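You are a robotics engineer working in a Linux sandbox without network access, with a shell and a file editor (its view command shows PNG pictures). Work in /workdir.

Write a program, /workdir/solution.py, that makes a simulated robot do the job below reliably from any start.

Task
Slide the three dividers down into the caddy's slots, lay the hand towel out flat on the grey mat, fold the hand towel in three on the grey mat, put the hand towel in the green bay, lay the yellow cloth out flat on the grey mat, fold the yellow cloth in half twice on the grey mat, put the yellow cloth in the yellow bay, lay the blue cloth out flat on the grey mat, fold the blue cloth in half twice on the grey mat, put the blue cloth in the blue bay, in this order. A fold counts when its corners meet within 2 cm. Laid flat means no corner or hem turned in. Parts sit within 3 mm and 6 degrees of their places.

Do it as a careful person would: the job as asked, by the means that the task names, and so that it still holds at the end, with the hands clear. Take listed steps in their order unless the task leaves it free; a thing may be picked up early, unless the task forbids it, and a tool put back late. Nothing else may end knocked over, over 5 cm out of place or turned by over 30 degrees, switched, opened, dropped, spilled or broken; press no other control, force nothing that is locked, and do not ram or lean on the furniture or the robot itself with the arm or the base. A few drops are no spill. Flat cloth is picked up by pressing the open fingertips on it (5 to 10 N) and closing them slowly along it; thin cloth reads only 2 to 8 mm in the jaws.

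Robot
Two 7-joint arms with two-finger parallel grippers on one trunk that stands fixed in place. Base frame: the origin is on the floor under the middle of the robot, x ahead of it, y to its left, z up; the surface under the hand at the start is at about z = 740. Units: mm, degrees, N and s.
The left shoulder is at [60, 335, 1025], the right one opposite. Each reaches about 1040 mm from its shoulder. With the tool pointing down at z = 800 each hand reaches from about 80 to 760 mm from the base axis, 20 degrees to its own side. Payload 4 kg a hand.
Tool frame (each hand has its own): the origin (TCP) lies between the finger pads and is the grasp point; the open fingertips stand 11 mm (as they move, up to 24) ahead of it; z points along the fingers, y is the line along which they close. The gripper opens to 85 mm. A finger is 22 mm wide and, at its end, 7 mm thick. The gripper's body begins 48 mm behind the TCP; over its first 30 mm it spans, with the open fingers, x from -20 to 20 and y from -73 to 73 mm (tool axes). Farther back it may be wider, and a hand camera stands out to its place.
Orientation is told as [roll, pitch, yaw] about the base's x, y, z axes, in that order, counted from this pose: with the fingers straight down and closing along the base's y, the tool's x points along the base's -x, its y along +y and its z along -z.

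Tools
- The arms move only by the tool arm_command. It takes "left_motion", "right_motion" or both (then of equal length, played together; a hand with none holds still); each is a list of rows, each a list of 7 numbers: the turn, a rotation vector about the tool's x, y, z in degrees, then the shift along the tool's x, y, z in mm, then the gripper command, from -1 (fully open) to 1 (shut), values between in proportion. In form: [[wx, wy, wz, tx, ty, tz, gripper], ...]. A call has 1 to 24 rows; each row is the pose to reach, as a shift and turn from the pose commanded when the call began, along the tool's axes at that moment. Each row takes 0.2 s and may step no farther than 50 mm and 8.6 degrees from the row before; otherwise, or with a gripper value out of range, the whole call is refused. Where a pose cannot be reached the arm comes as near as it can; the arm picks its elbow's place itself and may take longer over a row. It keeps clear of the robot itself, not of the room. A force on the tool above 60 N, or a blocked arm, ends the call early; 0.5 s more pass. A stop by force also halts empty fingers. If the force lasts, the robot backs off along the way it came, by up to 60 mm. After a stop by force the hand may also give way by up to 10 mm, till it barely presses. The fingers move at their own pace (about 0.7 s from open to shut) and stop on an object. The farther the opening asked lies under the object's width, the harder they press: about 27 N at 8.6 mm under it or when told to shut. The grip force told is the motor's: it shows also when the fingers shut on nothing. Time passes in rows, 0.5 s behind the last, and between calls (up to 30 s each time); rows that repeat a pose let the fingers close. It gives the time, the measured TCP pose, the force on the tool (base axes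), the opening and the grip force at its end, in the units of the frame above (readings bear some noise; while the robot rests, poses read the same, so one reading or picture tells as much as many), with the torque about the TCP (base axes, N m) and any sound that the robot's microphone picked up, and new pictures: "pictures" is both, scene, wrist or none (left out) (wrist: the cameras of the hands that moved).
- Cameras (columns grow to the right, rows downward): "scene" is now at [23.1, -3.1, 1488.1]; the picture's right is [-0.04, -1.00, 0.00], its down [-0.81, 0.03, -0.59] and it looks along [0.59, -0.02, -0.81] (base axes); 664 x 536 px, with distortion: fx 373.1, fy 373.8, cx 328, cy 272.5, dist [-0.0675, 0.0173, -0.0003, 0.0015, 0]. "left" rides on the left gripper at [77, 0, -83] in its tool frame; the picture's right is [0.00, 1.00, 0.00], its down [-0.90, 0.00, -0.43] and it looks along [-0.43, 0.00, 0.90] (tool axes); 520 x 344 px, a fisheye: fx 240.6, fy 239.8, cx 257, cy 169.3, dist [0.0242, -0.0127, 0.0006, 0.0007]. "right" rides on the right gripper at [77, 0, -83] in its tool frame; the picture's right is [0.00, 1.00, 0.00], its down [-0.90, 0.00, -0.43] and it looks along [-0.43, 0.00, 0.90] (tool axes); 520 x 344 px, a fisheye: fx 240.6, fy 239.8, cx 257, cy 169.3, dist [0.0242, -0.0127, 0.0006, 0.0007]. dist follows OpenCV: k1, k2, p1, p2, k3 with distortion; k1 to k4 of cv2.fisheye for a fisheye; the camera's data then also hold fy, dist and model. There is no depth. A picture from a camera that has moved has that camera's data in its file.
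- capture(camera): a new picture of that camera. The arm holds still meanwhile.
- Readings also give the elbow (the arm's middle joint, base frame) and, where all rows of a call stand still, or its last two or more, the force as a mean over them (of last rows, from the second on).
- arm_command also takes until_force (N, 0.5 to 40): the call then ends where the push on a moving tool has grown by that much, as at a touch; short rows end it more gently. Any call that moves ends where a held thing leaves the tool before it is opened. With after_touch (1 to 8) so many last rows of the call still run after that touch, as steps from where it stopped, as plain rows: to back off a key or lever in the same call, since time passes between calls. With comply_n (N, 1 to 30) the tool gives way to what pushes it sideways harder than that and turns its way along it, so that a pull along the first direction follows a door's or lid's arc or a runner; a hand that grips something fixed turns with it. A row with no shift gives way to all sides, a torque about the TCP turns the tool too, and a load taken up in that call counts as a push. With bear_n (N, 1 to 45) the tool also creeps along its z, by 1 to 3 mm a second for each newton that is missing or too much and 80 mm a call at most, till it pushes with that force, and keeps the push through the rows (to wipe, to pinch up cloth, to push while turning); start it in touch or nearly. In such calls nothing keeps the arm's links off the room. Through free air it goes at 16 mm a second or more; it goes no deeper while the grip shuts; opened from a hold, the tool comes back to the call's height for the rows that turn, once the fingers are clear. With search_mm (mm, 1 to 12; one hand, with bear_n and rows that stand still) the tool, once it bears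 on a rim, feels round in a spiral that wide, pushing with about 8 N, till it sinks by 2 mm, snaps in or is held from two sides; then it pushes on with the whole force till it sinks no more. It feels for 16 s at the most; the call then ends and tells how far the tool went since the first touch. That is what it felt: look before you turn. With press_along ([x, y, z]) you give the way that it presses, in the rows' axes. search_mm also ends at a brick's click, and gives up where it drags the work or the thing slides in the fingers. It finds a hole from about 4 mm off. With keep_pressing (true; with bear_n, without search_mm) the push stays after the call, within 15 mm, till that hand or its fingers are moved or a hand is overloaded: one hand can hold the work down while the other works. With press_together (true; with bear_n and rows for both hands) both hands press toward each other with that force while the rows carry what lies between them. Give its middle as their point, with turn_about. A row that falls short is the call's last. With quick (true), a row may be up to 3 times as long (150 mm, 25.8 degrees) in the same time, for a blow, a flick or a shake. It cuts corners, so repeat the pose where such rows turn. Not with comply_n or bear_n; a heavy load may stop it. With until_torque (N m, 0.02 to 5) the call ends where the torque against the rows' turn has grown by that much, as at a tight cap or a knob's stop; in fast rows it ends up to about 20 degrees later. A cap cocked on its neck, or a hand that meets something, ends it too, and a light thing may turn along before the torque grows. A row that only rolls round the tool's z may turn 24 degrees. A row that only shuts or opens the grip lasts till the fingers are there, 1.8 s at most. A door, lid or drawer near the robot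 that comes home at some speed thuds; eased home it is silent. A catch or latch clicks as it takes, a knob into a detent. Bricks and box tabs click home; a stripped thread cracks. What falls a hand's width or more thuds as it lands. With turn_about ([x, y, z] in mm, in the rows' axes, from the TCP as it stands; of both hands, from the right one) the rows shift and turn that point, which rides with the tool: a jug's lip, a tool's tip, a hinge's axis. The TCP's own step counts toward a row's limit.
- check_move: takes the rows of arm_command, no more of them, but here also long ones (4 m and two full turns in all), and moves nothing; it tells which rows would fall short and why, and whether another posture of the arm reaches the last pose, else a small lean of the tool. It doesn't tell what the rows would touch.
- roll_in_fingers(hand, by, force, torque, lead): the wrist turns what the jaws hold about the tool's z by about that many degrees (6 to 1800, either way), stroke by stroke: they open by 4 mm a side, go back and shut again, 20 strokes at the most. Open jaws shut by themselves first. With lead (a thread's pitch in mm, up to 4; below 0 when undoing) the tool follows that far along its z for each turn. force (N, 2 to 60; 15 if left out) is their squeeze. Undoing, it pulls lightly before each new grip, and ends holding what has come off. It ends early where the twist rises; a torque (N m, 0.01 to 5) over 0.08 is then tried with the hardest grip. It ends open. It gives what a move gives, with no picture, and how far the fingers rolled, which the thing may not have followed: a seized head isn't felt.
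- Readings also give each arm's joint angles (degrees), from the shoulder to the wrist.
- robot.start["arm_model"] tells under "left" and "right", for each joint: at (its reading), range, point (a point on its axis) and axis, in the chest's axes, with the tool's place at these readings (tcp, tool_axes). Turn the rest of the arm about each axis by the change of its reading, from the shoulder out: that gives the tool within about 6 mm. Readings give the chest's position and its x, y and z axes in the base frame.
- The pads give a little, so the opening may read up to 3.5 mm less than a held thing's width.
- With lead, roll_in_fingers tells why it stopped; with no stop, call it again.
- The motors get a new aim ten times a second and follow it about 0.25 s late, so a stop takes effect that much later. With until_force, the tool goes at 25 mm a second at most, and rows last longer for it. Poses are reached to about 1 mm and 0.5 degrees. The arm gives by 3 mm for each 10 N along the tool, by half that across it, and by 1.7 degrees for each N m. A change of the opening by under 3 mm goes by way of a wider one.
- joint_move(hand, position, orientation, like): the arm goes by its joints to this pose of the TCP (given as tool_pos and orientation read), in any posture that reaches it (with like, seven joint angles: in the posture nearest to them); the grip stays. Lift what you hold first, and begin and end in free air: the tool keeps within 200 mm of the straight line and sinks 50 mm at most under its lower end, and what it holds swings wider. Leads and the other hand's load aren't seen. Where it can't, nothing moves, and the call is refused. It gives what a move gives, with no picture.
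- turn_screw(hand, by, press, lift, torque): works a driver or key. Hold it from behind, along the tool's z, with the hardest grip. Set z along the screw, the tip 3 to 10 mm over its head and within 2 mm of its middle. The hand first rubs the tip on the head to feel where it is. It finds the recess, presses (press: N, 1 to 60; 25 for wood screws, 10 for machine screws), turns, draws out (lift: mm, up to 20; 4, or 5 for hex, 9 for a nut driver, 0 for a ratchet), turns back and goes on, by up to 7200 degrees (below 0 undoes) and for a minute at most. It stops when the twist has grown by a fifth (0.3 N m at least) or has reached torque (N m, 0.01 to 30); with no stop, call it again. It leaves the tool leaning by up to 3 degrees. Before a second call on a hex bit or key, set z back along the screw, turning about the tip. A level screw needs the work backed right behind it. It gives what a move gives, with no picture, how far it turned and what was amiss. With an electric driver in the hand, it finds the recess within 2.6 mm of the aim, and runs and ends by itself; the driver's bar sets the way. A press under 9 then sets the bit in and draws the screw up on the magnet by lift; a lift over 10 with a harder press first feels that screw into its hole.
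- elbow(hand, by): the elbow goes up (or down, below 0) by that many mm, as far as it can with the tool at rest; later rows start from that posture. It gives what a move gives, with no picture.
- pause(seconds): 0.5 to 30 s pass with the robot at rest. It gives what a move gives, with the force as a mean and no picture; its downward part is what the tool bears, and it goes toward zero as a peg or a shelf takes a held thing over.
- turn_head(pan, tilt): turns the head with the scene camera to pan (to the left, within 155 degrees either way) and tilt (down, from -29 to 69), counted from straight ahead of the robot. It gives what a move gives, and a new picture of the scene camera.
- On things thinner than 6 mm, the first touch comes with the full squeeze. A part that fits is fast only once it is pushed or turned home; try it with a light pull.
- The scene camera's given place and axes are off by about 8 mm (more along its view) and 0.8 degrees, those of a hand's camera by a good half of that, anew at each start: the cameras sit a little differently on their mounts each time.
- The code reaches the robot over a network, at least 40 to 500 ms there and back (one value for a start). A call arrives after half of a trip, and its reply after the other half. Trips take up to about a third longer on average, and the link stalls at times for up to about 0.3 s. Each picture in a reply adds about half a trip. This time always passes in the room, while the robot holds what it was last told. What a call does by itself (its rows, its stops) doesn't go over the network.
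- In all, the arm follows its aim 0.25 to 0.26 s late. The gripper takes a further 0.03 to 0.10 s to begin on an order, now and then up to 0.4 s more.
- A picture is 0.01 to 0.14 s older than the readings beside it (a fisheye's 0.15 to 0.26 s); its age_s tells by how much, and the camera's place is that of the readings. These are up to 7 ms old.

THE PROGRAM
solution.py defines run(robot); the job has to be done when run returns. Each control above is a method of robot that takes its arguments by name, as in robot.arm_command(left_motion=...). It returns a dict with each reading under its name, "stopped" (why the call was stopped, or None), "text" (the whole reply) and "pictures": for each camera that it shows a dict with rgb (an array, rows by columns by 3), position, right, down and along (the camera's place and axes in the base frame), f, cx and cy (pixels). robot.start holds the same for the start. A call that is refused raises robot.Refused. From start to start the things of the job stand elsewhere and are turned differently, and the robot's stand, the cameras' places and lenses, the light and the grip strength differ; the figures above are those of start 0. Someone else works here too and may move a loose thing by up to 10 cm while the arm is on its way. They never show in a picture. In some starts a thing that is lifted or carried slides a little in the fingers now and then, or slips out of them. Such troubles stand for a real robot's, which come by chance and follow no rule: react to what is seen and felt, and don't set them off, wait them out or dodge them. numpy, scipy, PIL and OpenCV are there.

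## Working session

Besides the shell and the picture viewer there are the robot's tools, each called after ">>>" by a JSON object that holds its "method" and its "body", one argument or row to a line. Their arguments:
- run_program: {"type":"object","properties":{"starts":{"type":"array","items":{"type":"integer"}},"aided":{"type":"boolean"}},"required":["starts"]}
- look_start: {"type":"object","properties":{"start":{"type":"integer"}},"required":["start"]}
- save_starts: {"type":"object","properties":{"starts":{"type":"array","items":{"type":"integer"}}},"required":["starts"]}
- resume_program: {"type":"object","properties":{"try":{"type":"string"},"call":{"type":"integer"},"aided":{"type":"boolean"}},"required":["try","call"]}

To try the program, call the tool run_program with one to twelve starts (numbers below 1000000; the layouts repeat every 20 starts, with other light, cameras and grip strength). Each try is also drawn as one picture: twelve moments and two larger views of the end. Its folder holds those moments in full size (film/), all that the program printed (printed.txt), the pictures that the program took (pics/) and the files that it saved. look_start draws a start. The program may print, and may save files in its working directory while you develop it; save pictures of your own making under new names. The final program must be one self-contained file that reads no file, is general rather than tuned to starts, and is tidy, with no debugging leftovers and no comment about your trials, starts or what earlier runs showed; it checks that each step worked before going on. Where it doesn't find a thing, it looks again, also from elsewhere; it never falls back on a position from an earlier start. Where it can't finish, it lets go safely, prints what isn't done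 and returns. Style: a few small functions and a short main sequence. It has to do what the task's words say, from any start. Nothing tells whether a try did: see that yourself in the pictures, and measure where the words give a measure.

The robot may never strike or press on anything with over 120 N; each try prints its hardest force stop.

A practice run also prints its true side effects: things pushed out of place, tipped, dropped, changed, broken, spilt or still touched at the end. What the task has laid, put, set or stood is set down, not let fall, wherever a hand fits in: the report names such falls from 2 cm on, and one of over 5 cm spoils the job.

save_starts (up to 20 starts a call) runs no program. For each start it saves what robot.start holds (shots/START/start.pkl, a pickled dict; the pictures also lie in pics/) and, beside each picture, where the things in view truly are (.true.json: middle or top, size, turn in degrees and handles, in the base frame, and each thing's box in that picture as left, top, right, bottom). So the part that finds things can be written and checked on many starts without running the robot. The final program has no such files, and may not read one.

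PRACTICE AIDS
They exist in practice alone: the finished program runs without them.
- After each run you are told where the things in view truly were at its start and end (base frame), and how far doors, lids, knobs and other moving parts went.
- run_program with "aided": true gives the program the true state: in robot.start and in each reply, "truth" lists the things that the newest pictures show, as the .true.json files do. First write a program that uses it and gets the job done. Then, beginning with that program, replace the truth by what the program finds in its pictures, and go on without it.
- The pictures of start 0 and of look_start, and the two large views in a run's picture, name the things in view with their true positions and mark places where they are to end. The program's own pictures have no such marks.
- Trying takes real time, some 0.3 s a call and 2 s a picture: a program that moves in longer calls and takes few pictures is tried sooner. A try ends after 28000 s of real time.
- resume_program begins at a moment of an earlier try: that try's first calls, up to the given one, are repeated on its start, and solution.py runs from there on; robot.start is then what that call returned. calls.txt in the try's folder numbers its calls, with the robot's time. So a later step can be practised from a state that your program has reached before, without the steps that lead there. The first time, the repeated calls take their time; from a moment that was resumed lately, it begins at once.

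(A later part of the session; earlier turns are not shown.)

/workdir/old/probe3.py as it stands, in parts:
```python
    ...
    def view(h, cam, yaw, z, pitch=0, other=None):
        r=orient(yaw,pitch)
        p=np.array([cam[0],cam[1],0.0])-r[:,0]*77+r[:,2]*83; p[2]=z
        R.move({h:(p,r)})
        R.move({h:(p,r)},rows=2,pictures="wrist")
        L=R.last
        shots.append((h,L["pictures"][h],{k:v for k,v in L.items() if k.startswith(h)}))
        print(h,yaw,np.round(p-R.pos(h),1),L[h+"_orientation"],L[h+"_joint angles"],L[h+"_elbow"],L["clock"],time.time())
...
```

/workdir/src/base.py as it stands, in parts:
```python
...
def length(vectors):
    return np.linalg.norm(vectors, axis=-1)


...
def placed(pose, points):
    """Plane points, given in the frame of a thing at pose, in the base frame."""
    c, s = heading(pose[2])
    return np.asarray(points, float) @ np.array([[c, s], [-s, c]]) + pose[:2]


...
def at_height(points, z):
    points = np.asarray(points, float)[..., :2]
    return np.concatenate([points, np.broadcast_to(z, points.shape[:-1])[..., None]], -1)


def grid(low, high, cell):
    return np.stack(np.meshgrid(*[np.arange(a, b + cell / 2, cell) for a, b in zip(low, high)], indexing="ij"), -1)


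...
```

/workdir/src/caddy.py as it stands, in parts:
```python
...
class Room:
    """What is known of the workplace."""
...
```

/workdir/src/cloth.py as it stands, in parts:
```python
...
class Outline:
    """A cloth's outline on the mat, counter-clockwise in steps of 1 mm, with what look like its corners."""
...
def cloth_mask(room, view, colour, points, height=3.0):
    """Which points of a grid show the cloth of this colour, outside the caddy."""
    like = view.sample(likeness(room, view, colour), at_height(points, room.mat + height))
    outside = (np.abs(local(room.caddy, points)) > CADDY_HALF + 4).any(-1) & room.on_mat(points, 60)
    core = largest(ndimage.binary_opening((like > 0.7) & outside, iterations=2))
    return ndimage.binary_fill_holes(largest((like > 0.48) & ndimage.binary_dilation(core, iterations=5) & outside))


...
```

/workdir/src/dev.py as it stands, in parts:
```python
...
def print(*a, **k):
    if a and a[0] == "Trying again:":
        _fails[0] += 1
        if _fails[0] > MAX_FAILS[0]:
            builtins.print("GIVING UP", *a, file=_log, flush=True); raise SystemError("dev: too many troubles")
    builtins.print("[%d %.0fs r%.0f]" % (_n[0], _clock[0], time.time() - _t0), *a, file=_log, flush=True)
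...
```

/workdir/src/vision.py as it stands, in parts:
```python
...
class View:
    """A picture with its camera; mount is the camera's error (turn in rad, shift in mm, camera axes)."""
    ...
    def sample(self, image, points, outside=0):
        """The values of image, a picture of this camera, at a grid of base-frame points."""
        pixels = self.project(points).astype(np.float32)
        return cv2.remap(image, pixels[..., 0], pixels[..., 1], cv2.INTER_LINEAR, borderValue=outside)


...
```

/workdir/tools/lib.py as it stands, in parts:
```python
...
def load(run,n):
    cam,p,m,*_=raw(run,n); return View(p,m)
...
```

View /workdir/view/m.png

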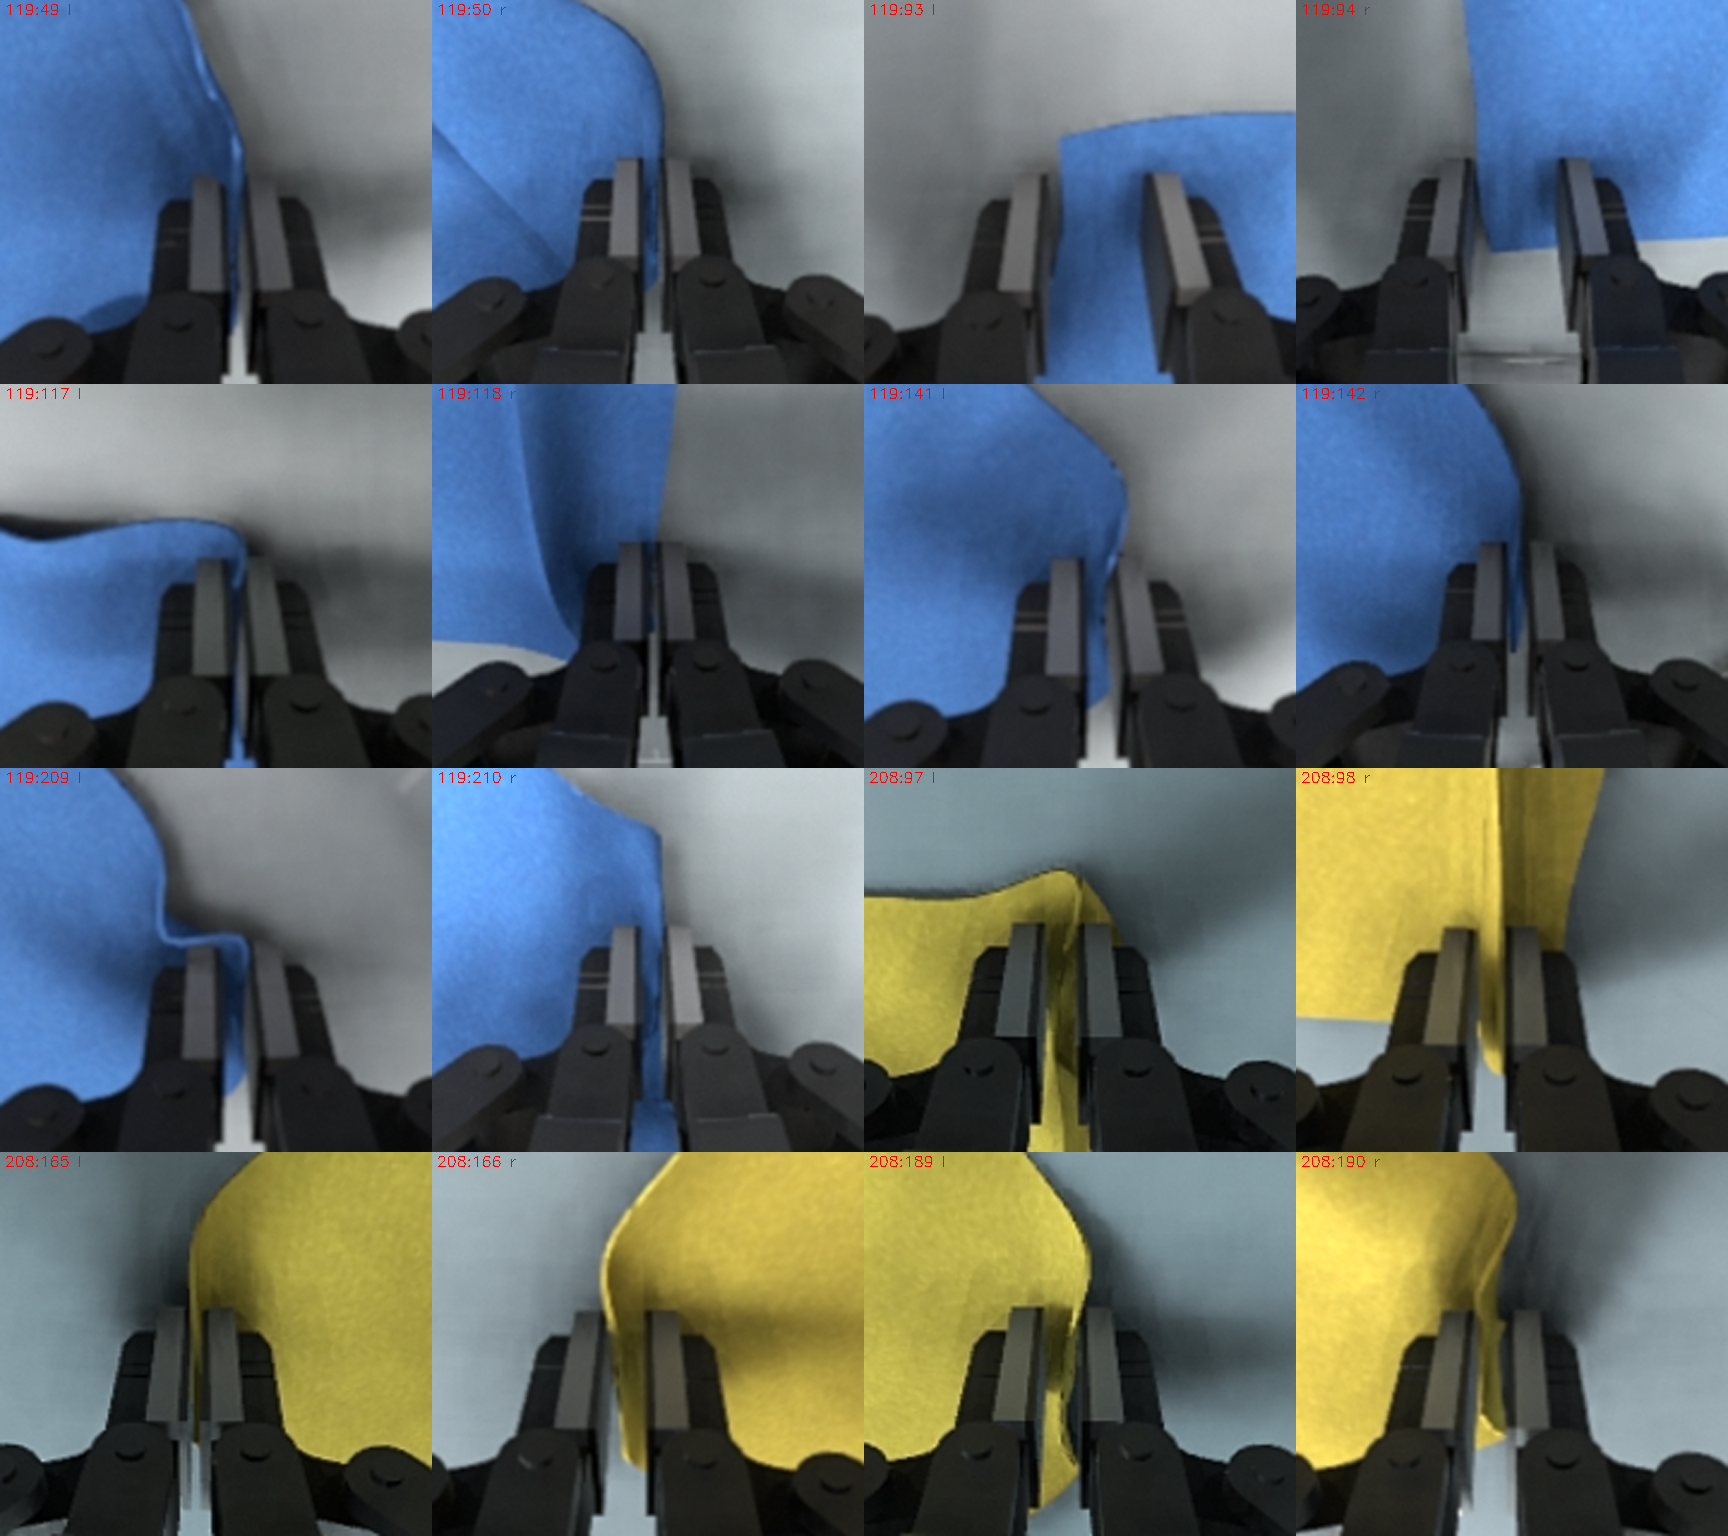

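```bash
cd /workdir; awk '$1>=86 && $1<=134' runs/013_start119/spy.txt | sed -E "s/\[[-0-9., ]{30,}\]\)/)/g; s/'//g; s/position: [^]]*\], orientation: [^]]*\], like: [^]]*\]//" | cut -c1-260; grep -h -B1 -A1 "STOP" runs/013_start*/log.txt | cut -c1-220 | head -50
```

```text
87 joint_move {hand: left, } 263.6 ([330.1, 283.5, 873.0], [4.1, 7.8, -83.8], [0.1, -0.4, 0.2], 85.3, 0.0, ) None
88 joint_move {hand: right, } 268.6 ([349.3, 79.9, 873.6], [3.8, 0.1, -80.8], [0.7, 0.4, -0.4], 84.9, 0.1, ) None
89 arm_command {left_motion: 2, right_motion: 2} 269.7 ([330.0, 283.9, 800.1], [3.7, 8.3, -83.7], [-0.1, 0.3, -0.4], 50.5, 0.0, ) ([349.9, 79.8, 800.8], [3.9, -0.2, -80.8], [0.1, 0.2, 0.0], 50.5, 0.1, ) None
90 arm_command {left_motion: 7, right_motion: 7, until_force: 4} 271.8 ([329.5, 284.0, 765.7], [3.8, 8.3, -83.7], [-0.1, 0.1, 0.1], 50.5, 0.0, ) ([349.0, 79.4, 765.4], [4.3, 0.0, -80.5], [0.3, 0.4, -0.3], 50.5, 0.1, ) None
91 arm_command {left_motion: 6, right_motion: 6, bear_n: 6} 273.7 ([329.1, 285.6, 763.6], [3.9, 7.6, -83.8], [-0.2, -0.2, 6.0], 50.8, 1.4, ) ([350.0, 79.5, 762.8], [4.1, 0.1, -80.5], [-0.5, -1.7, 6.2], 50.7, 1.2, ) None
92 arm_command {left_motion: 11, right_motion: 11, bear_n: 6} 276.8 ([329.2, 283.9, 766.2], [3.9, 7.8, -83.8], [0.1, -1.1, -0.5], 19.9, 0.1, ) ([348.5, 79.7, 765.2], [4.4, 0.1, -80.5], [1.6, -0.6, 1.4], 20.4, 0.1, ) stopped in row 6 (left hand): the held thing
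95 arm_command {left_motion: 3, right_motion: 3} 278.8 ([328.9, 283.9, 784.5], [3.9, 7.9, -83.8], [0.0, 0.9, 0.7], 1.7, 37.3, ) ([348.6, 80.8, 783.4], [4.5, 0.1, -80.5], [-0.7, -0.3, 0.8], 1.5, 37.8, ) None
96 arm_command {left_motion: 10, right_motion: 10} 281.6 ([414.2, 274.7, 1042.9], [0.1, -0.2, -90.1], [0.5, 0.0, -0.9], 1.7, 37.9, ) ([416.4, 95.7, 1043.0], [-0.1, 0.2, -90.0], [0.5, 0.5, 0.1], 1.5, 37.6, ) None
97 arm_command {left_motion: 18, right_motion: 18, until_force: 2} 283.4 ([415.1, 291.8, 1044.5], [0.1, -0.2, -90.0], [0.3, -0.8, 0.1], 1.7, 38.3, ) ([415.1, 78.5, 1044.6], [0.0, 0.2, -90.0], [-1.1, 0.6, 0.1], 1.3, 37.8, ) stopped in row 6 (left hand): the for
99 arm_command {left_motion: 8, right_motion: 8} 286.1 ([565.3, 287.1, 990.1], [-0.3, 0.3, -90.0], [-0.3, 0.2, -0.2], 1.7, 37.8, ) ([565.4, 81.4, 990.1], [0.0, -0.3, -89.9], [0.6, 0.3, -0.1], 1.3, 37.6, ) None
100 arm_command {left_motion: 12, right_motion: 12} 289.2 ([331.2, 288.2, 774.6], [0.1, -0.2, -90.1], [-0.1, 0.4, 1.5], 1.7, 38.1, ) ([331.5, 83.4, 775.8], [0.2, 0.1, -89.9], [0.1, -0.2, 2.8], 1.3, 37.7, ) None
101 arm_command {left_motion: 3, right_motion: 3} 290.9 ([331.9, 287.9, 775.1], [0.0, -0.2, -90.1], [0.2, -0.3, 0.4], 36.2, 0.1, ) ([331.6, 83.4, 775.1], [-0.4, 0.0, -89.9], [0.3, -0.2, 0.0], 36.5, 0.1, ) None
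102 arm_command {left_motion: 5, right_motion: 5} 292.6 ([331.7, 287.7, 894.4], [0.1, -0.2, -90.1], [0.6, 0.0, 0.3], 36.2, 0.1, ) ([331.5, 82.4, 895.8], [-0.3, 0.1, -89.9], [-0.4, -0.6, 0.1], 36.5, 0.1, ) None
103 arm_command {left_motion: 2} 294.1 ([331.7, 287.6, 894.3], [0.0, -0.2, -90.1], [-0.1, 0.2, 0.1], 85.0, 0.1, ) None
104 joint_move {hand: left, } 304.5 ([329.8, 560.0, 1019.6], [0.0, 0.3, 130.2], [-0.2, 0.3, -0.2], 85.0, 0.0, ) None
105 arm_command {right_motion: 2} 305.9 ([331.3, 82.7, 895.3], [-0.4, 0.0, -89.9], [-0.5, -0.3, -0.4], 85.0, 0.1, ) None
106 joint_move {hand: right, } 310.9 ([380.4, -400.2, 1020.3], [0.2, 0.0, -110.0], [0.2, -0.1, 0.1], 85.0, 0.0, ) None
108 joint_move {hand: left, } 314.6 ([438.9, 246.4, 983.3], [0.2, 9.7, 90.1], [1.0, -0.1, 0.1], 85.0, 0.1, ) None
109 arm_command {left_motion: 2} 315.7 ([439.1, 247.1, 983.6], [-0.3, 10.3, 90.0], [0.1, 0.4, -0.5], 85.0, 0.1, ) None
111 joint_move {hand: left, } 325.0 ([543.6, 76.7, 873.9], [-3.9, -0.1, -179.0], [-1.2, 0.0, 0.1], 85.0, 0.0, ) None
112 joint_move {hand: right, } 333.3 ([335.8, 80.9, 873.9], [-3.9, 0.1, 174.7], [0.1, -0.5, 0.1], 85.0, 0.0, ) None
113 arm_command {left_motion: 2, right_motion: 2} 334.4 ([543.3, 76.0, 800.0], [-3.9, -0.1, -179.0], [-0.1, -0.4, 0.3], 50.3, 0.0, ) ([334.5, 80.5, 800.8], [-4.2, 0.0, 174.7], [-0.4, -0.1, -0.1], 50.0, 0.0, ) None
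114 arm_command {left_motion: 7, right_motion: 7, until_force: 4} 336.5 ([543.3, 77.8, 765.2], [-3.9, -0.1, -178.9], [-0.1, 0.4, 0.0], 50.3, 0.0, ) ([336.7, 80.4, 765.0], [-4.1, -0.1, 174.7], [-0.3, 0.1, 0.2], 50.0, 0.0, ) None
115 arm_command {left_motion: 6, right_motion: 6, bear_n: 10} 338.4 ([543.8, 74.4, 761.1], [-3.6, 0.1, -179.2], [-2.4, -2.3, 9.1], 51.8, 2.8, ) ([337.0, 81.1, 762.5], [-3.5, 0.1, 174.6], [-1.2, -2.7, 9.0], 50.7, 3.4, ) None
116 arm_command {left_motion: 11, right_motion: 11, bear_n: 10} 343.6 ([545.2, 77.9, 765.1], [-4.2, 0.2, -178.5], [-0.2, 2.4, 11.7], 1.7, 38.2, ) ([338.6, 83.0, 765.1], [-4.2, -0.1, 174.6], [-1.2, -0.6, 9.0], 1.5, 37.7, ) None
119 arm_command {left_motion: 3, right_motion: 3} 345.4 ([543.5, 78.3, 777.0], [-4.2, -0.1, -178.5], [-0.5, -0.9, -0.3], 1.7, 37.9, ) ([337.7, 80.8, 777.9], [-4.0, -0.2, 174.6], [0.0, -0.6, -0.2], 1.5, 38.0, ) None
120 arm_command {left_motion: 18, right_motion: 18} 350.1 ([414.9, 273.6, 1043.7], [0.3, 0.0, -90.1], [0.4, -0.6, -0.2], 1.7, 37.9, ) ([413.3, 96.8, 1043.5], [-0.1, -0.2, -90.1], [-0.5, -0.1, 0.5], 1.1, 38.1, ) None
121 arm_command {left_motion: 18, right_motion: 18, until_force: 2} 352.1 ([415.3, 293.2, 1043.6], [0.3, 0.0, -90.1], [0.1, -1.8, -1.2], 1.7, 37.5, ) ([414.6, 77.3, 1043.8], [0.1, 0.1, -90.1], [-0.5, 1.6, 0.0], 1.1, 38.2, ) stopped in row 6 (left hand): the fo
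123 arm_command {left_motion: 8, right_motion: 8} 354.6 ([264.0, 290.4, 992.2], [-0.2, -0.1, -90.2], [-0.1, 0.1, -0.4], 1.7, 38.0, ) ([264.5, 80.0, 991.4], [0.1, 0.0, -90.1], [-0.2, 0.0, -0.2], 1.1, 37.5, ) None
124 arm_command {left_motion: 12, right_motion: 12} 357.8 ([498.3, 289.9, 774.0], [-0.2, -0.1, -89.8], [0.2, 0.0, 0.0], 1.7, 38.1, ) ([497.8, 82.1, 774.8], [0.0, -0.2, -89.8], [0.2, 0.0, 1.2], 1.1, 38.4, ) None
125 arm_command {left_motion: 3, right_motion: 3} 359.4 ([498.1, 290.0, 774.3], [-0.1, -0.1, -89.8], [-0.1, 0.6, -0.3], 35.9, 0.0, ) ([497.5, 81.9, 774.7], [0.1, -0.3, -89.8], [0.1, 0.0, -0.7], 36.6, 0.0, ) None
126 arm_command {left_motion: 5, right_motion: 5} 361.2 ([497.9, 289.3, 893.9], [0.0, -0.1, -89.9], [1.0, -0.4, -1.4], 35.9, 0.2, ) ([498.5, 80.7, 893.6], [0.1, -0.2, -89.8], [0.1, 0.1, -0.9], 36.6, 0.1, ) None
127 arm_command {left_motion: 2} 362.9 ([498.0, 289.2, 893.6], [-0.1, -0.1, -89.8], [0.3, 0.2, -0.6], 84.7, 0.0, ) None
128 joint_move {hand: left, } 372.5 ([329.9, 559.7, 1020.0], [0.0, 0.2, 129.9], [0.0, -0.2, -0.4], 84.7, 0.1, ) None
129 arm_command {right_motion: 2} 374.0 ([498.6, 80.8, 893.4], [0.1, -0.2, -89.8], [1.0, -0.5, -0.3], 85.5, 0.0, ) None
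130 joint_move {hand: right, } 378.1 ([380.0, -399.9, 1019.8], [0.0, 0.0, -109.9], [0.2, 0.5, -0.5], 85.5, 0.0, ) None
132 joint_move {hand: left, } 381.5 ([393.8, 244.8, 989.0], [0.1, 10.0, 90.1], [-0.7, 0.4, 0.2], 84.7, 0.0, ) None
133 arm_command {left_motion: 2} 382.6 ([393.8, 246.2, 990.4], [0.1, 10.1, 90.2], [0.2, -0.7, 0.4], 84.7, 0.0, ) None
[197 517s r1422] PLAN 4.18 [0.64, 0.82] 2 {'left': array([298.7, 387.5, 740.8,   0. ,   0. , 178.5]), 'right': array([307.8, 105.6, 740.8,   0. ,   0. ,   5.5])}
[206 544s r1485] STOP stopped in row 3 (right hand): the held thing left the tool; the commanded pose is now the measured one
[206 544s r1485] PINCH left {'kind': 'along', 'inset': 32, 'opening': 48, 'roll': 0, 'force': 6, 'way': 0, 'stroke': 0, 'hem': 15} tilt [ 0.  -4.7] pressed [-0.9, -0.6, 1.0, np.float64(4.89)] t 9.8 shut (6.4, 8.0) lifted
--
[78 232s r613] PLAN 0.27 [0.98] 1 {'right': array([328.2, 366.2, 740.8,   5. ,   0. , -81.6])}
[81 243s r626] STOP stopped in row 3 (right hand): the arm was blocked (hand on the other arm); the commanded pose is now the measured one
[86 253s r641] PINCH right {'kind': 'bis', 'inset': 11, 'opening': 44, 'roll': 5, 'force': 10, 'way': 0, 'stroke': 0, 'hem': 23.099999999999998} tilt [5. 4.] pressed [16.8, 5.9, 92.6, np.float64(5.44)] t 4.6 shut (0.0, 2
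[86 253s r641] trouble: the cloth is not in the fingers
[88 257s r647] STOP stopped in row 5 (right hand): the arm was blocked (hand on the other arm); the commanded pose is now the measured one
[95 272s r671] SEEN spread area 30637.0 box [436.8 367.4  40.5] [188.7 201.5] gap 35.4
--
[217 598s r1450] PLAN 0.47 [0.8, 0.95] 12 {'left': array([ 291.8,  304.7,  740.8,    0. ,    0. , -113.8]), 'right': array([454.5, 281.5, 740.8,   0. ,   0. , -74.8])}
[226 635s r1538] STOP stopped in row 3 (left hand): the held thing left the tool; the commanded pose is now the measured one
[226 635s r1538] PINCH left {'kind': 'along', 'inset': 32, 'opening': 48, 'roll': 0, 'force': 10, 'way': 0, 'stroke': 0, 'hem': 15} tilt [ -0.1 -15.3] pressed [-0.7, -1.1, 1.5, np.float64(9.57)] t 14.6 shut (0.0, 26.1) l
--
[86 249s r584] PLAN 5.31 [0.6, 0.79] 4 {'left': array([331.2, 287.2, 740.9,   4. ,   0. , 276.3]), 'right': array([351.1,  80. , 740.9,   4. ,   0. , -80.7])}
[92 277s r623] STOP stopped in row 6 (left hand): the held thing left the tool; the commanded pose is now the measured one
[95 279s r633] PINCH left {'kind': 'side', 'inset': 17, 'opening': 50, 'roll': 4, 'force': 6, 'way': 180, 'stroke': 0, 'hem': 42.0} tilt [4. 8.] pressed [-0.9, 1.8, -0.1, np.float64(5.36)] t 3.1 shut (19.9, 0.1) lifted 1
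--
[158 455s r1011] PLAN 9.61 [0.87, 0.92] 0 {'left': array([531.7, 104.7, 740.9,   4. ,   0. ,   5.4]), 'right': array([318.4,  89.7, 740.9,   4. ,   0. ,   2.5])}
[164 474s r1045] STOP stopped in row 9 (right hand): the held thing left the tool; the commanded pose is now the measured one
[167 476s r1055] PINCH left {'kind': 'side', 'inset': 17, 'opening': 50, 'roll': 4, 'force': 6, 'way': 0, 'stroke': 30, 'hem': 42.0} tilt [4. 0.] pressed [0.0, 0.3, -1.7, np.float64(4.23)] t 4.7 shut (2.1, 2.9) lifted 1.
--
[191 550s r1329] trouble: the cloth is not in the fingers
[193 554s r1334] STOP stopped in row 6 (right hand): the arm was blocked (hand on the other arm); the commanded pose is now the measured one
[200 569s r1352] SEEN spread area 31504.0 box [376.8 168.8 -22.4] [221.8 197.4] gap 93.4
--
[59 161s r399] PLAN 4.97 [0.48, 0.75] 0 {'left': array([418.8, 374. , 740.8,   0. ,   0. , 196.3]), 'right': array([460.7, 199.2, 740.8,   0. ,   0. ,  13.1])}
[68 185s r454] STOP stopped in row 3 (right hand): the held thing left the tool; the commanded pose is now the measured one
[68 185s r454] PINCH left {'kind': 'along', 'inset': 32, 'opening': 48, 'roll': 0, 'force': 10, 'way': 0, 'stroke': 30, 'hem': 15} tilt [0. 0.] pressed [0.5, -0.1, -1.7, np.float64(8.75)] t 8.2 shut (6.1, 3.4) lifted 2.6
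--
[121 325s r755] trouble: the cloth is not in the fingers
[123 328s r759] STOP stopped in row 5 (left hand): the force on the tool passed its limit at 60 N (the readings are from after the stop); the commanded pose is now the measured one
[131 351s r792] SEEN spread area 26248.0 box [411.2 341.8  -7.4] [229.5 182. ] gap 108.1
--
[139 368s r818] trouble: the cloth is not in the fingers
[141 372s r824] STOP stopped in row 6 (right hand): the arm was blocked (hand on the other arm); the commanded pose is now the measured one
[148 394s r856] SEEN spread area 26271.0 box [411.3 341.6  -7.5] [229.6 182.2] gap 108.2
--
[157 423s r925] PINCH right {'kind': 'bis', 'inset': 11, 'opening': 44, 'roll': 5, 'force': 10, 'way': 180, 'stroke': 0, 'hem': 23.099999999999998} tilt [-5.  0.] pressed [0.7, -0.6, 0.0, np.float64(8.12)] t 5.8 shut (1.
[158 427s r941] STOP stopped in row 16 (right hand): the held thing left the tool; the commanded pose is now the measured one
[158 427s r941] trouble: the cloth is not in the fingers
--
[85 244s r602] PLAN 0.74 [0.69, 0.8] 0 {'left': array([ 351.8,  214.4,  741. ,    0. ,    0. , -129.3]), 'right': array([510.9, 120.8, 741. ,   0. ,   0. , -85.7])}
[94 277s r681] STOP stopped in row 3 (left hand): the held thing left the tool; the commanded pose is now the measured one
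[94 277s r681] PINCH left {'kind': 'along', 'inset': 32, 'opening': 48, 'roll': 0, 'force': 10, 'way': 180, 'stroke': 30, 'hem': 15} tilt [0. 0.] pressed [-0.1, 0.8, -1.0, np.float64(7.9)] t 8.2 shut (0.3, 3.3) lifted 0.
--
[44 127s r345] PLAN 0.52 [0.37, 0.85] 1 {'left': array([406.6, 491.9, 740.8,   5. ,   0. , 228.6]), 'right': array([ 487.6,  279.6,  740.8,   -5. ,    0. , -167.9])}
[53 163s r438] STOP stopped in row 3 (right hand): the held thing left the tool; the commanded pose is now the measured one
[53 163s r438] PINCH left {'kind': 'bis', 'inset': 11, 'opening': 44, 'roll': 5, 'force': 10, 'way': 0, 'stroke': 30, 'hem': 23.099999999999998} tilt [5. 0.] pressed [1.2, 0.0, 0.4, np.float64(6.58)] t 14.2 shut (7.5, 6.
```

```bash
cd /workdir; python3 - <<'E'
import cv2,numpy as np
fs=[66,86,110,134,158,178,202]
ims=[cv2.resize(cv2.imread('runs/013_start119/o/%04d.png'%n)[100:440,100:440],None,fx=1.35,fy=1.35,interpolation=cv2.INTER_CUBIC) for n in fs]
ims.append(cv2.resize(cv2.imread('runs/013_start208/o/0182.png')[100:440,100:440],None,fx=1.35,fy=1.35,interpolation=cv2.INTER_CUBIC))
cv2.imwrite('view/m.png',np.vstack([np.hstack(ims[:4]),np.hstack(ims[4:])]))
E
grep SEEN runs/013_start119/log.txt runs/013_start208/log.txt | cut -d: -f2; ls runs/013_start119/v | tr '\n' ' '; python3 -c "import mujoco" ; python3 -c "import torch"; python3 -c "import numba"; which gcc g++ cc clang
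```

```text
[7 21s r46] SEEN spread area 13711.0 box [ 694.7 -143.2  -14.9] [123.9 157.2] gap 42.6
[25 78s r222] SEEN spread area 17380.0 box [418.9 448.6 -41.6] [185.9 154.6] gap 60.9
[42 118s r311] SEEN spread area 35267.0 box [377.8 315.   28.6] [219.9 232.9] gap 80.6
[66 191s r463] SEEN spread area 54143.0 box [436.2 190.7   1.7] [237.9 245.3] gap 28.2
[86 249s r582] SEEN spread area 54978.0 box [436.2 189.4   2.4] [239.3 246.2] gap 28.6
[110 316s r712] SEEN spread area 56563.0 box [439.5 178.7   0. ] [242.  241.9] gap 17.7
[134 383s r856] SEEN spread area 58253.0 box [395.8 180.1   0.5] [243.4 246. ] gap 9.4
[158 455s r1010] SEEN spread area 57757.0 box [418.  201.3   4. ] [244.5 243.1] gap 25.8
[178 497s r1088] SEEN spread area 53582.0 box [425.9 194.8   3.7] [239.7 241.2] gap 25.0
[202 566s r1217] SEEN spread area 57831.0 box [418.2 170.1  -5.7] [243.1 243.9] gap 21.6
[226 642s r1379] SEEN end area 40745.0 box [389.5 163.   -7.6] [191.4 243.4] gap 27.5
[7 20s r33] SEEN spread area 15797.0 box [ 747.  -289.3  -41.5] [147.4 151.5] gap 38.4
[26 76s r210] SEEN spread area 18892.0 box [413.9 446.6  -6.5] [142.7 186.6] gap 39.6
[44 127s r344] SEEN spread area 27682.0 box [468.9 385.8  -7.2] [176.6 227.7] gap 78.3
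[66 195s r485] SEEN spread area 28755.0 box [458.6 402.3 -18. ] [183.6 207.9] gap 61.0
[90 278s r667] SEEN spread area 48182.0 box [375.3 259.4  13.5] [236.9 242. ] gap 74.4
[114 350s r823] SEEN spread area 47674.0 box [425.6 215.6  -2. ] [202.2 246.2] gap 10.1
[134 415s r947] SEEN spread area 47321.0 box [438.4 228.2  -2.4] [201.1 246.3] gap 19.4
[158 495s r1141] SEEN spread area 38943.0 box [439.4 237.   -3.1] [174.  256.5] gap 21.3
[182 567s r1304] SEEN spread area 52932.0 box [393.1 228.8   2.7] [236.5 242.4] gap 29.1
[206 643s r1470] SEEN spread area 51945.0 box [391.5 225.9   3.6] [232.1 244.9] gap 33.6
[230 721s r1617] SEEN end area 43601.0 box [411.9 212.4  -0.6] [180.7 248.2] gap 6.5
0003.pkl 0004.pkl 0007.pkl 0013.pkl 0022.pkl 0025.pkl 0031.pkl 0039.pkl 0042.pkl 0049.pkl 0050.pkl 0054.pkl 0063.pkl 0066.pkl 0073.pkl 0074.pkl 0083.pkl 0086.pkl 0093.pkl 0094.pkl 0098.pkl 0107.pkl 0110.pkl 0117.pkl 0118.pkl 0122.pkl 0131.pkl 0134.pkl 0141.pkl 0142.pkl 0146.pkl 0155.pkl 0158.pkl 0165.pkl 0166.pkl 0175.pkl 0178.pkl 0185.pkl 0186.pkl 0190.pkl 0199.pkl 0202.pkl 0209.pkl 0210.pkl 0214.pkl 0223.pkl 0226.pkl Traceback (most recent call last):
  File "<string>", line 1, in <module>
    import torch
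ModuleNotFoundError: No module named 'torch'
Traceback (most recent call last):
  File "<string>", line 1, in <module>
    import numba
ModuleNotFoundError: No module named 'numba'
which: no gcc in (/usr/local/sbin:/usr/local/bin:/usr/sbin:/usr/bin:/sbin:/bin)
which: no g++ in (/usr/local/sbin:/usr/local/bin:/usr/sbin:/usr/bin:/sbin:/bin)
which: no cc in (/usr/local/sbin:/usr/local/bin:/usr/sbin:/usr/bin:/sbin:/bin)
which: no clang in (/usr/local/sbin:/usr/local/bin:/usr/sbin:/usr/bin:/sbin:/bin)
```

View /workdir/view/m.png

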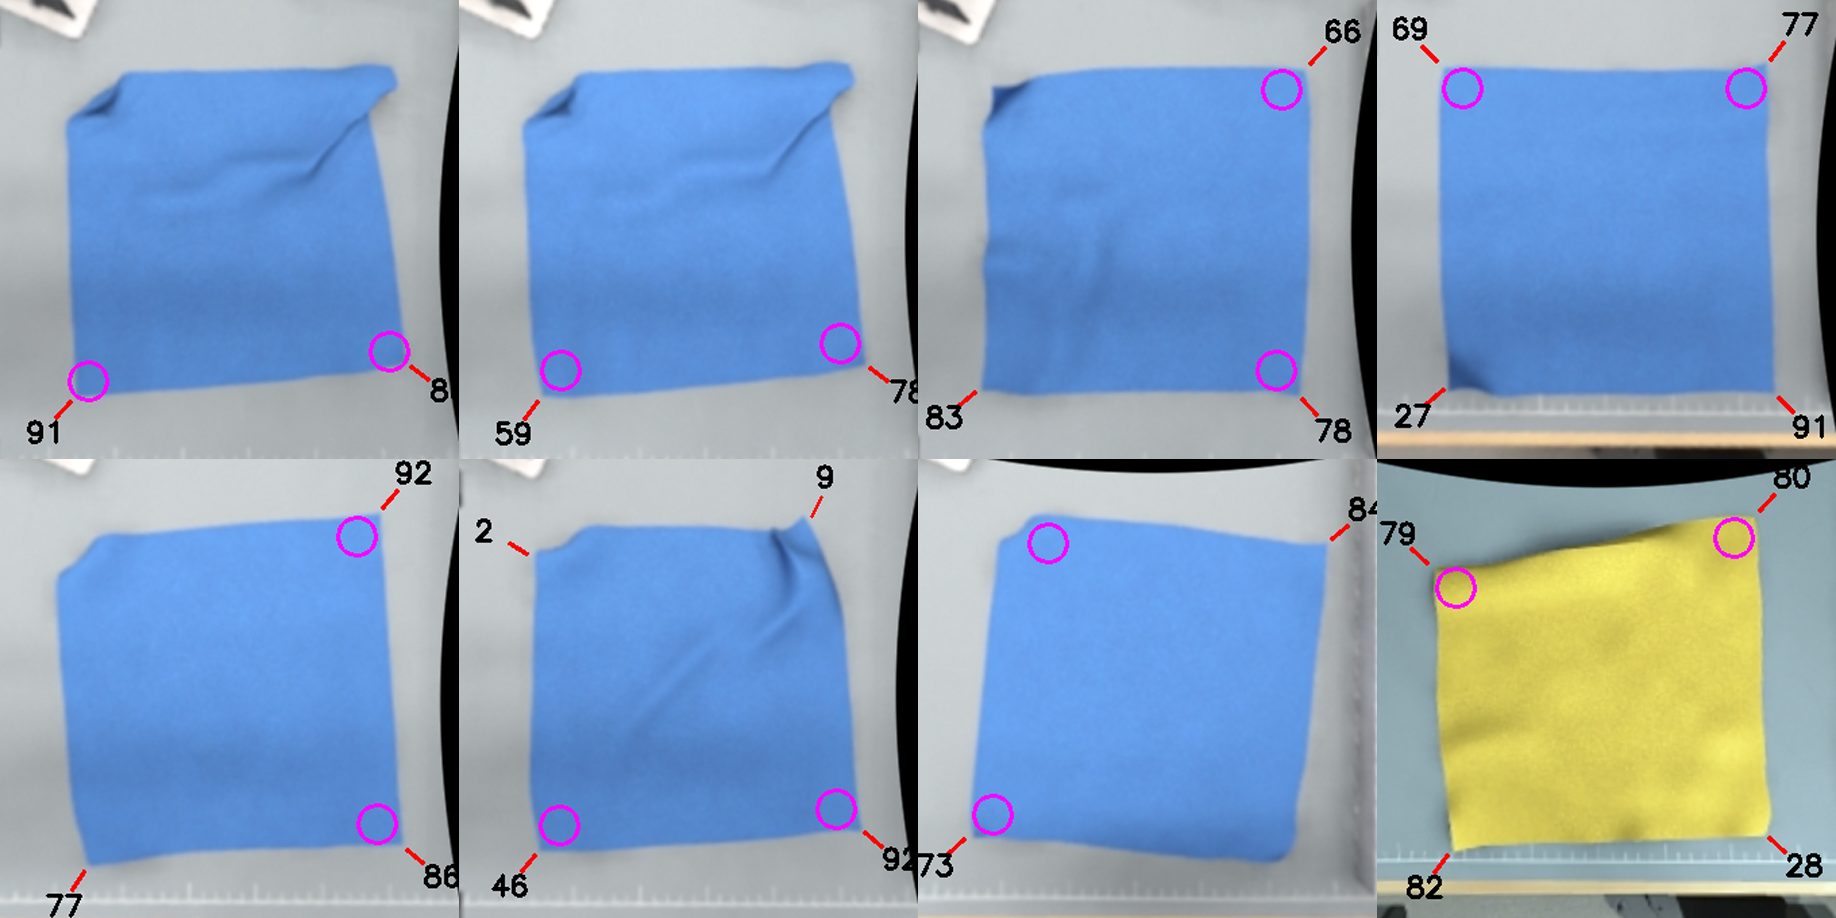

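```bash
cd /workdir; cat tools/lib.py; cat > tools/corners.py <<'E'
exec(open('/workdir/tools/lib.py').read())
import glob, re
def outlines(run):
    for d in sorted(glob.glob('/workdir/runs/%s_start*'%run)):
        st=int(d.split('start')[-1]); colour=["green","yellow","blue"][st%3 if st>200 else {106:0,111:1,119:2}[st]]
        room=Room(None); room.__dict__.update(pickle.load(open('/workdir/runs/010_start%d/state_survey.pkl'%st,'rb'))[0])
        for m in re.finditer(r'\[(\d+) .*SEEN \S+ area \S+ box \[ *(\S+) +(\S+)',open(d+'/log.txt').read()):
            n=int(m[1]); cam,p,mount,*_=pickle.load(open(d+'/v/%04d.pkl'%n,'rb')); v=View(p,mount)
            mid=np.array([float(m[2]),float(m[3])]); pts=grid(mid-260,mid+260,1.0)
            o=Outline(cloth_mask(room,v,colour,pts),pts); o.view=v
            yield st,n,colour,o
if __name__=='__main__':
    out=[]
    for st,n,c,o in outlines('013'):
        out.append((st,n,c,o.mask,o.grid[0,0],o.view.sample(o.view.rgb,at_height(o.grid,744))))
    pickle.dump(out,open('/tmp/outl013.pkl','wb')); print(len(out))
E
time python3 tools/corners.py
```

```text
import glob, pickle, os
for f in ['base','vision','rig','caddy','dividers','cloth']:
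    if os.path.exists(f'/workdir/src/{f}.py'): exec(open(f'/workdir/src/{f}.py').read())
np.set_printoptions(suppress=True,precision=1,linewidth=200)
def rundir(r): return '/workdir/runs/'+r if '_' in r else glob.glob('/workdir/runs/'+r+'*')[0]
def raw(run,n): return pickle.load(open(rundir(run)+'/v/%04d.pkl'%n,'rb'))
def load(run,n):
    cam,p,m,*_=raw(run,n); return View(p,m)
def numbers(run): return sorted(int(f[-8:-4]) for f in glob.glob(rundir(run)+'/v/*.pkl'))
def room_of(run):
    d, mounts, seats, opening = pickle.load(open(rundir(run)+'/state_survey.pkl','rb'))
    room = Room(None); room.__dict__.update(d); return room
157
real	0m45.511s
user	0m37.875s
sys	0m6.972s
```

```bash
cd /workdir; cat > /tmp/c2.py <<'E'
exec(open('/workdir/tools/lib.py').read())
data=pickle.load(open('/tmp/outl013.pkl','rb')); items=[]
for st,n,c,mask,g0,rgb in data:
    if c=='green': continue
    pts=grid(g0,g0+520,1.0)[:mask.shape[0],:mask.shape[1]]; o=Outline(mask,pts)
    light=ndimage.gaussian_filter(np.log(rgb[...,1]+4.0),1.0)
    inner=ndimage.binary_erosion(mask,iterations=4)
    for k in o.corners:
        if k.score<0.3: continue
        near=inner&(length(pts-k.tip)<55)
        lo,hi=np.percentile(light[near],(2,98))
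        P=placed([*k.tip,k.outward],grid((-75,-50),(15,50),0.7))
        idx=np.float32(P-g0); im=cv2.remap(rgb,idx[...,1],idx[...,0],cv2.INTER_LINEAR)[::-1,:,::-1].copy()
        cv2.putText(im,'%d r%d'%(100*k.score,100*(hi-lo)),(2,14),0,0.5,(0,0,200),1)
        items.append((hi-lo,im))
items.sort(key=lambda t:t[0]); print(len(items)); ims=[i for _,i in items]; ims=ims[::2]
cols=12; ims+=[ims[0]*0]*(-len(ims)%cols)
cv2.imwrite('/workdir/view/m.png',np.vstack([np.hstack(ims[i:i+cols]) for i in range(0,len(ims),cols)]))
E
python3 /tmp/c2.py
```

```text
153
```

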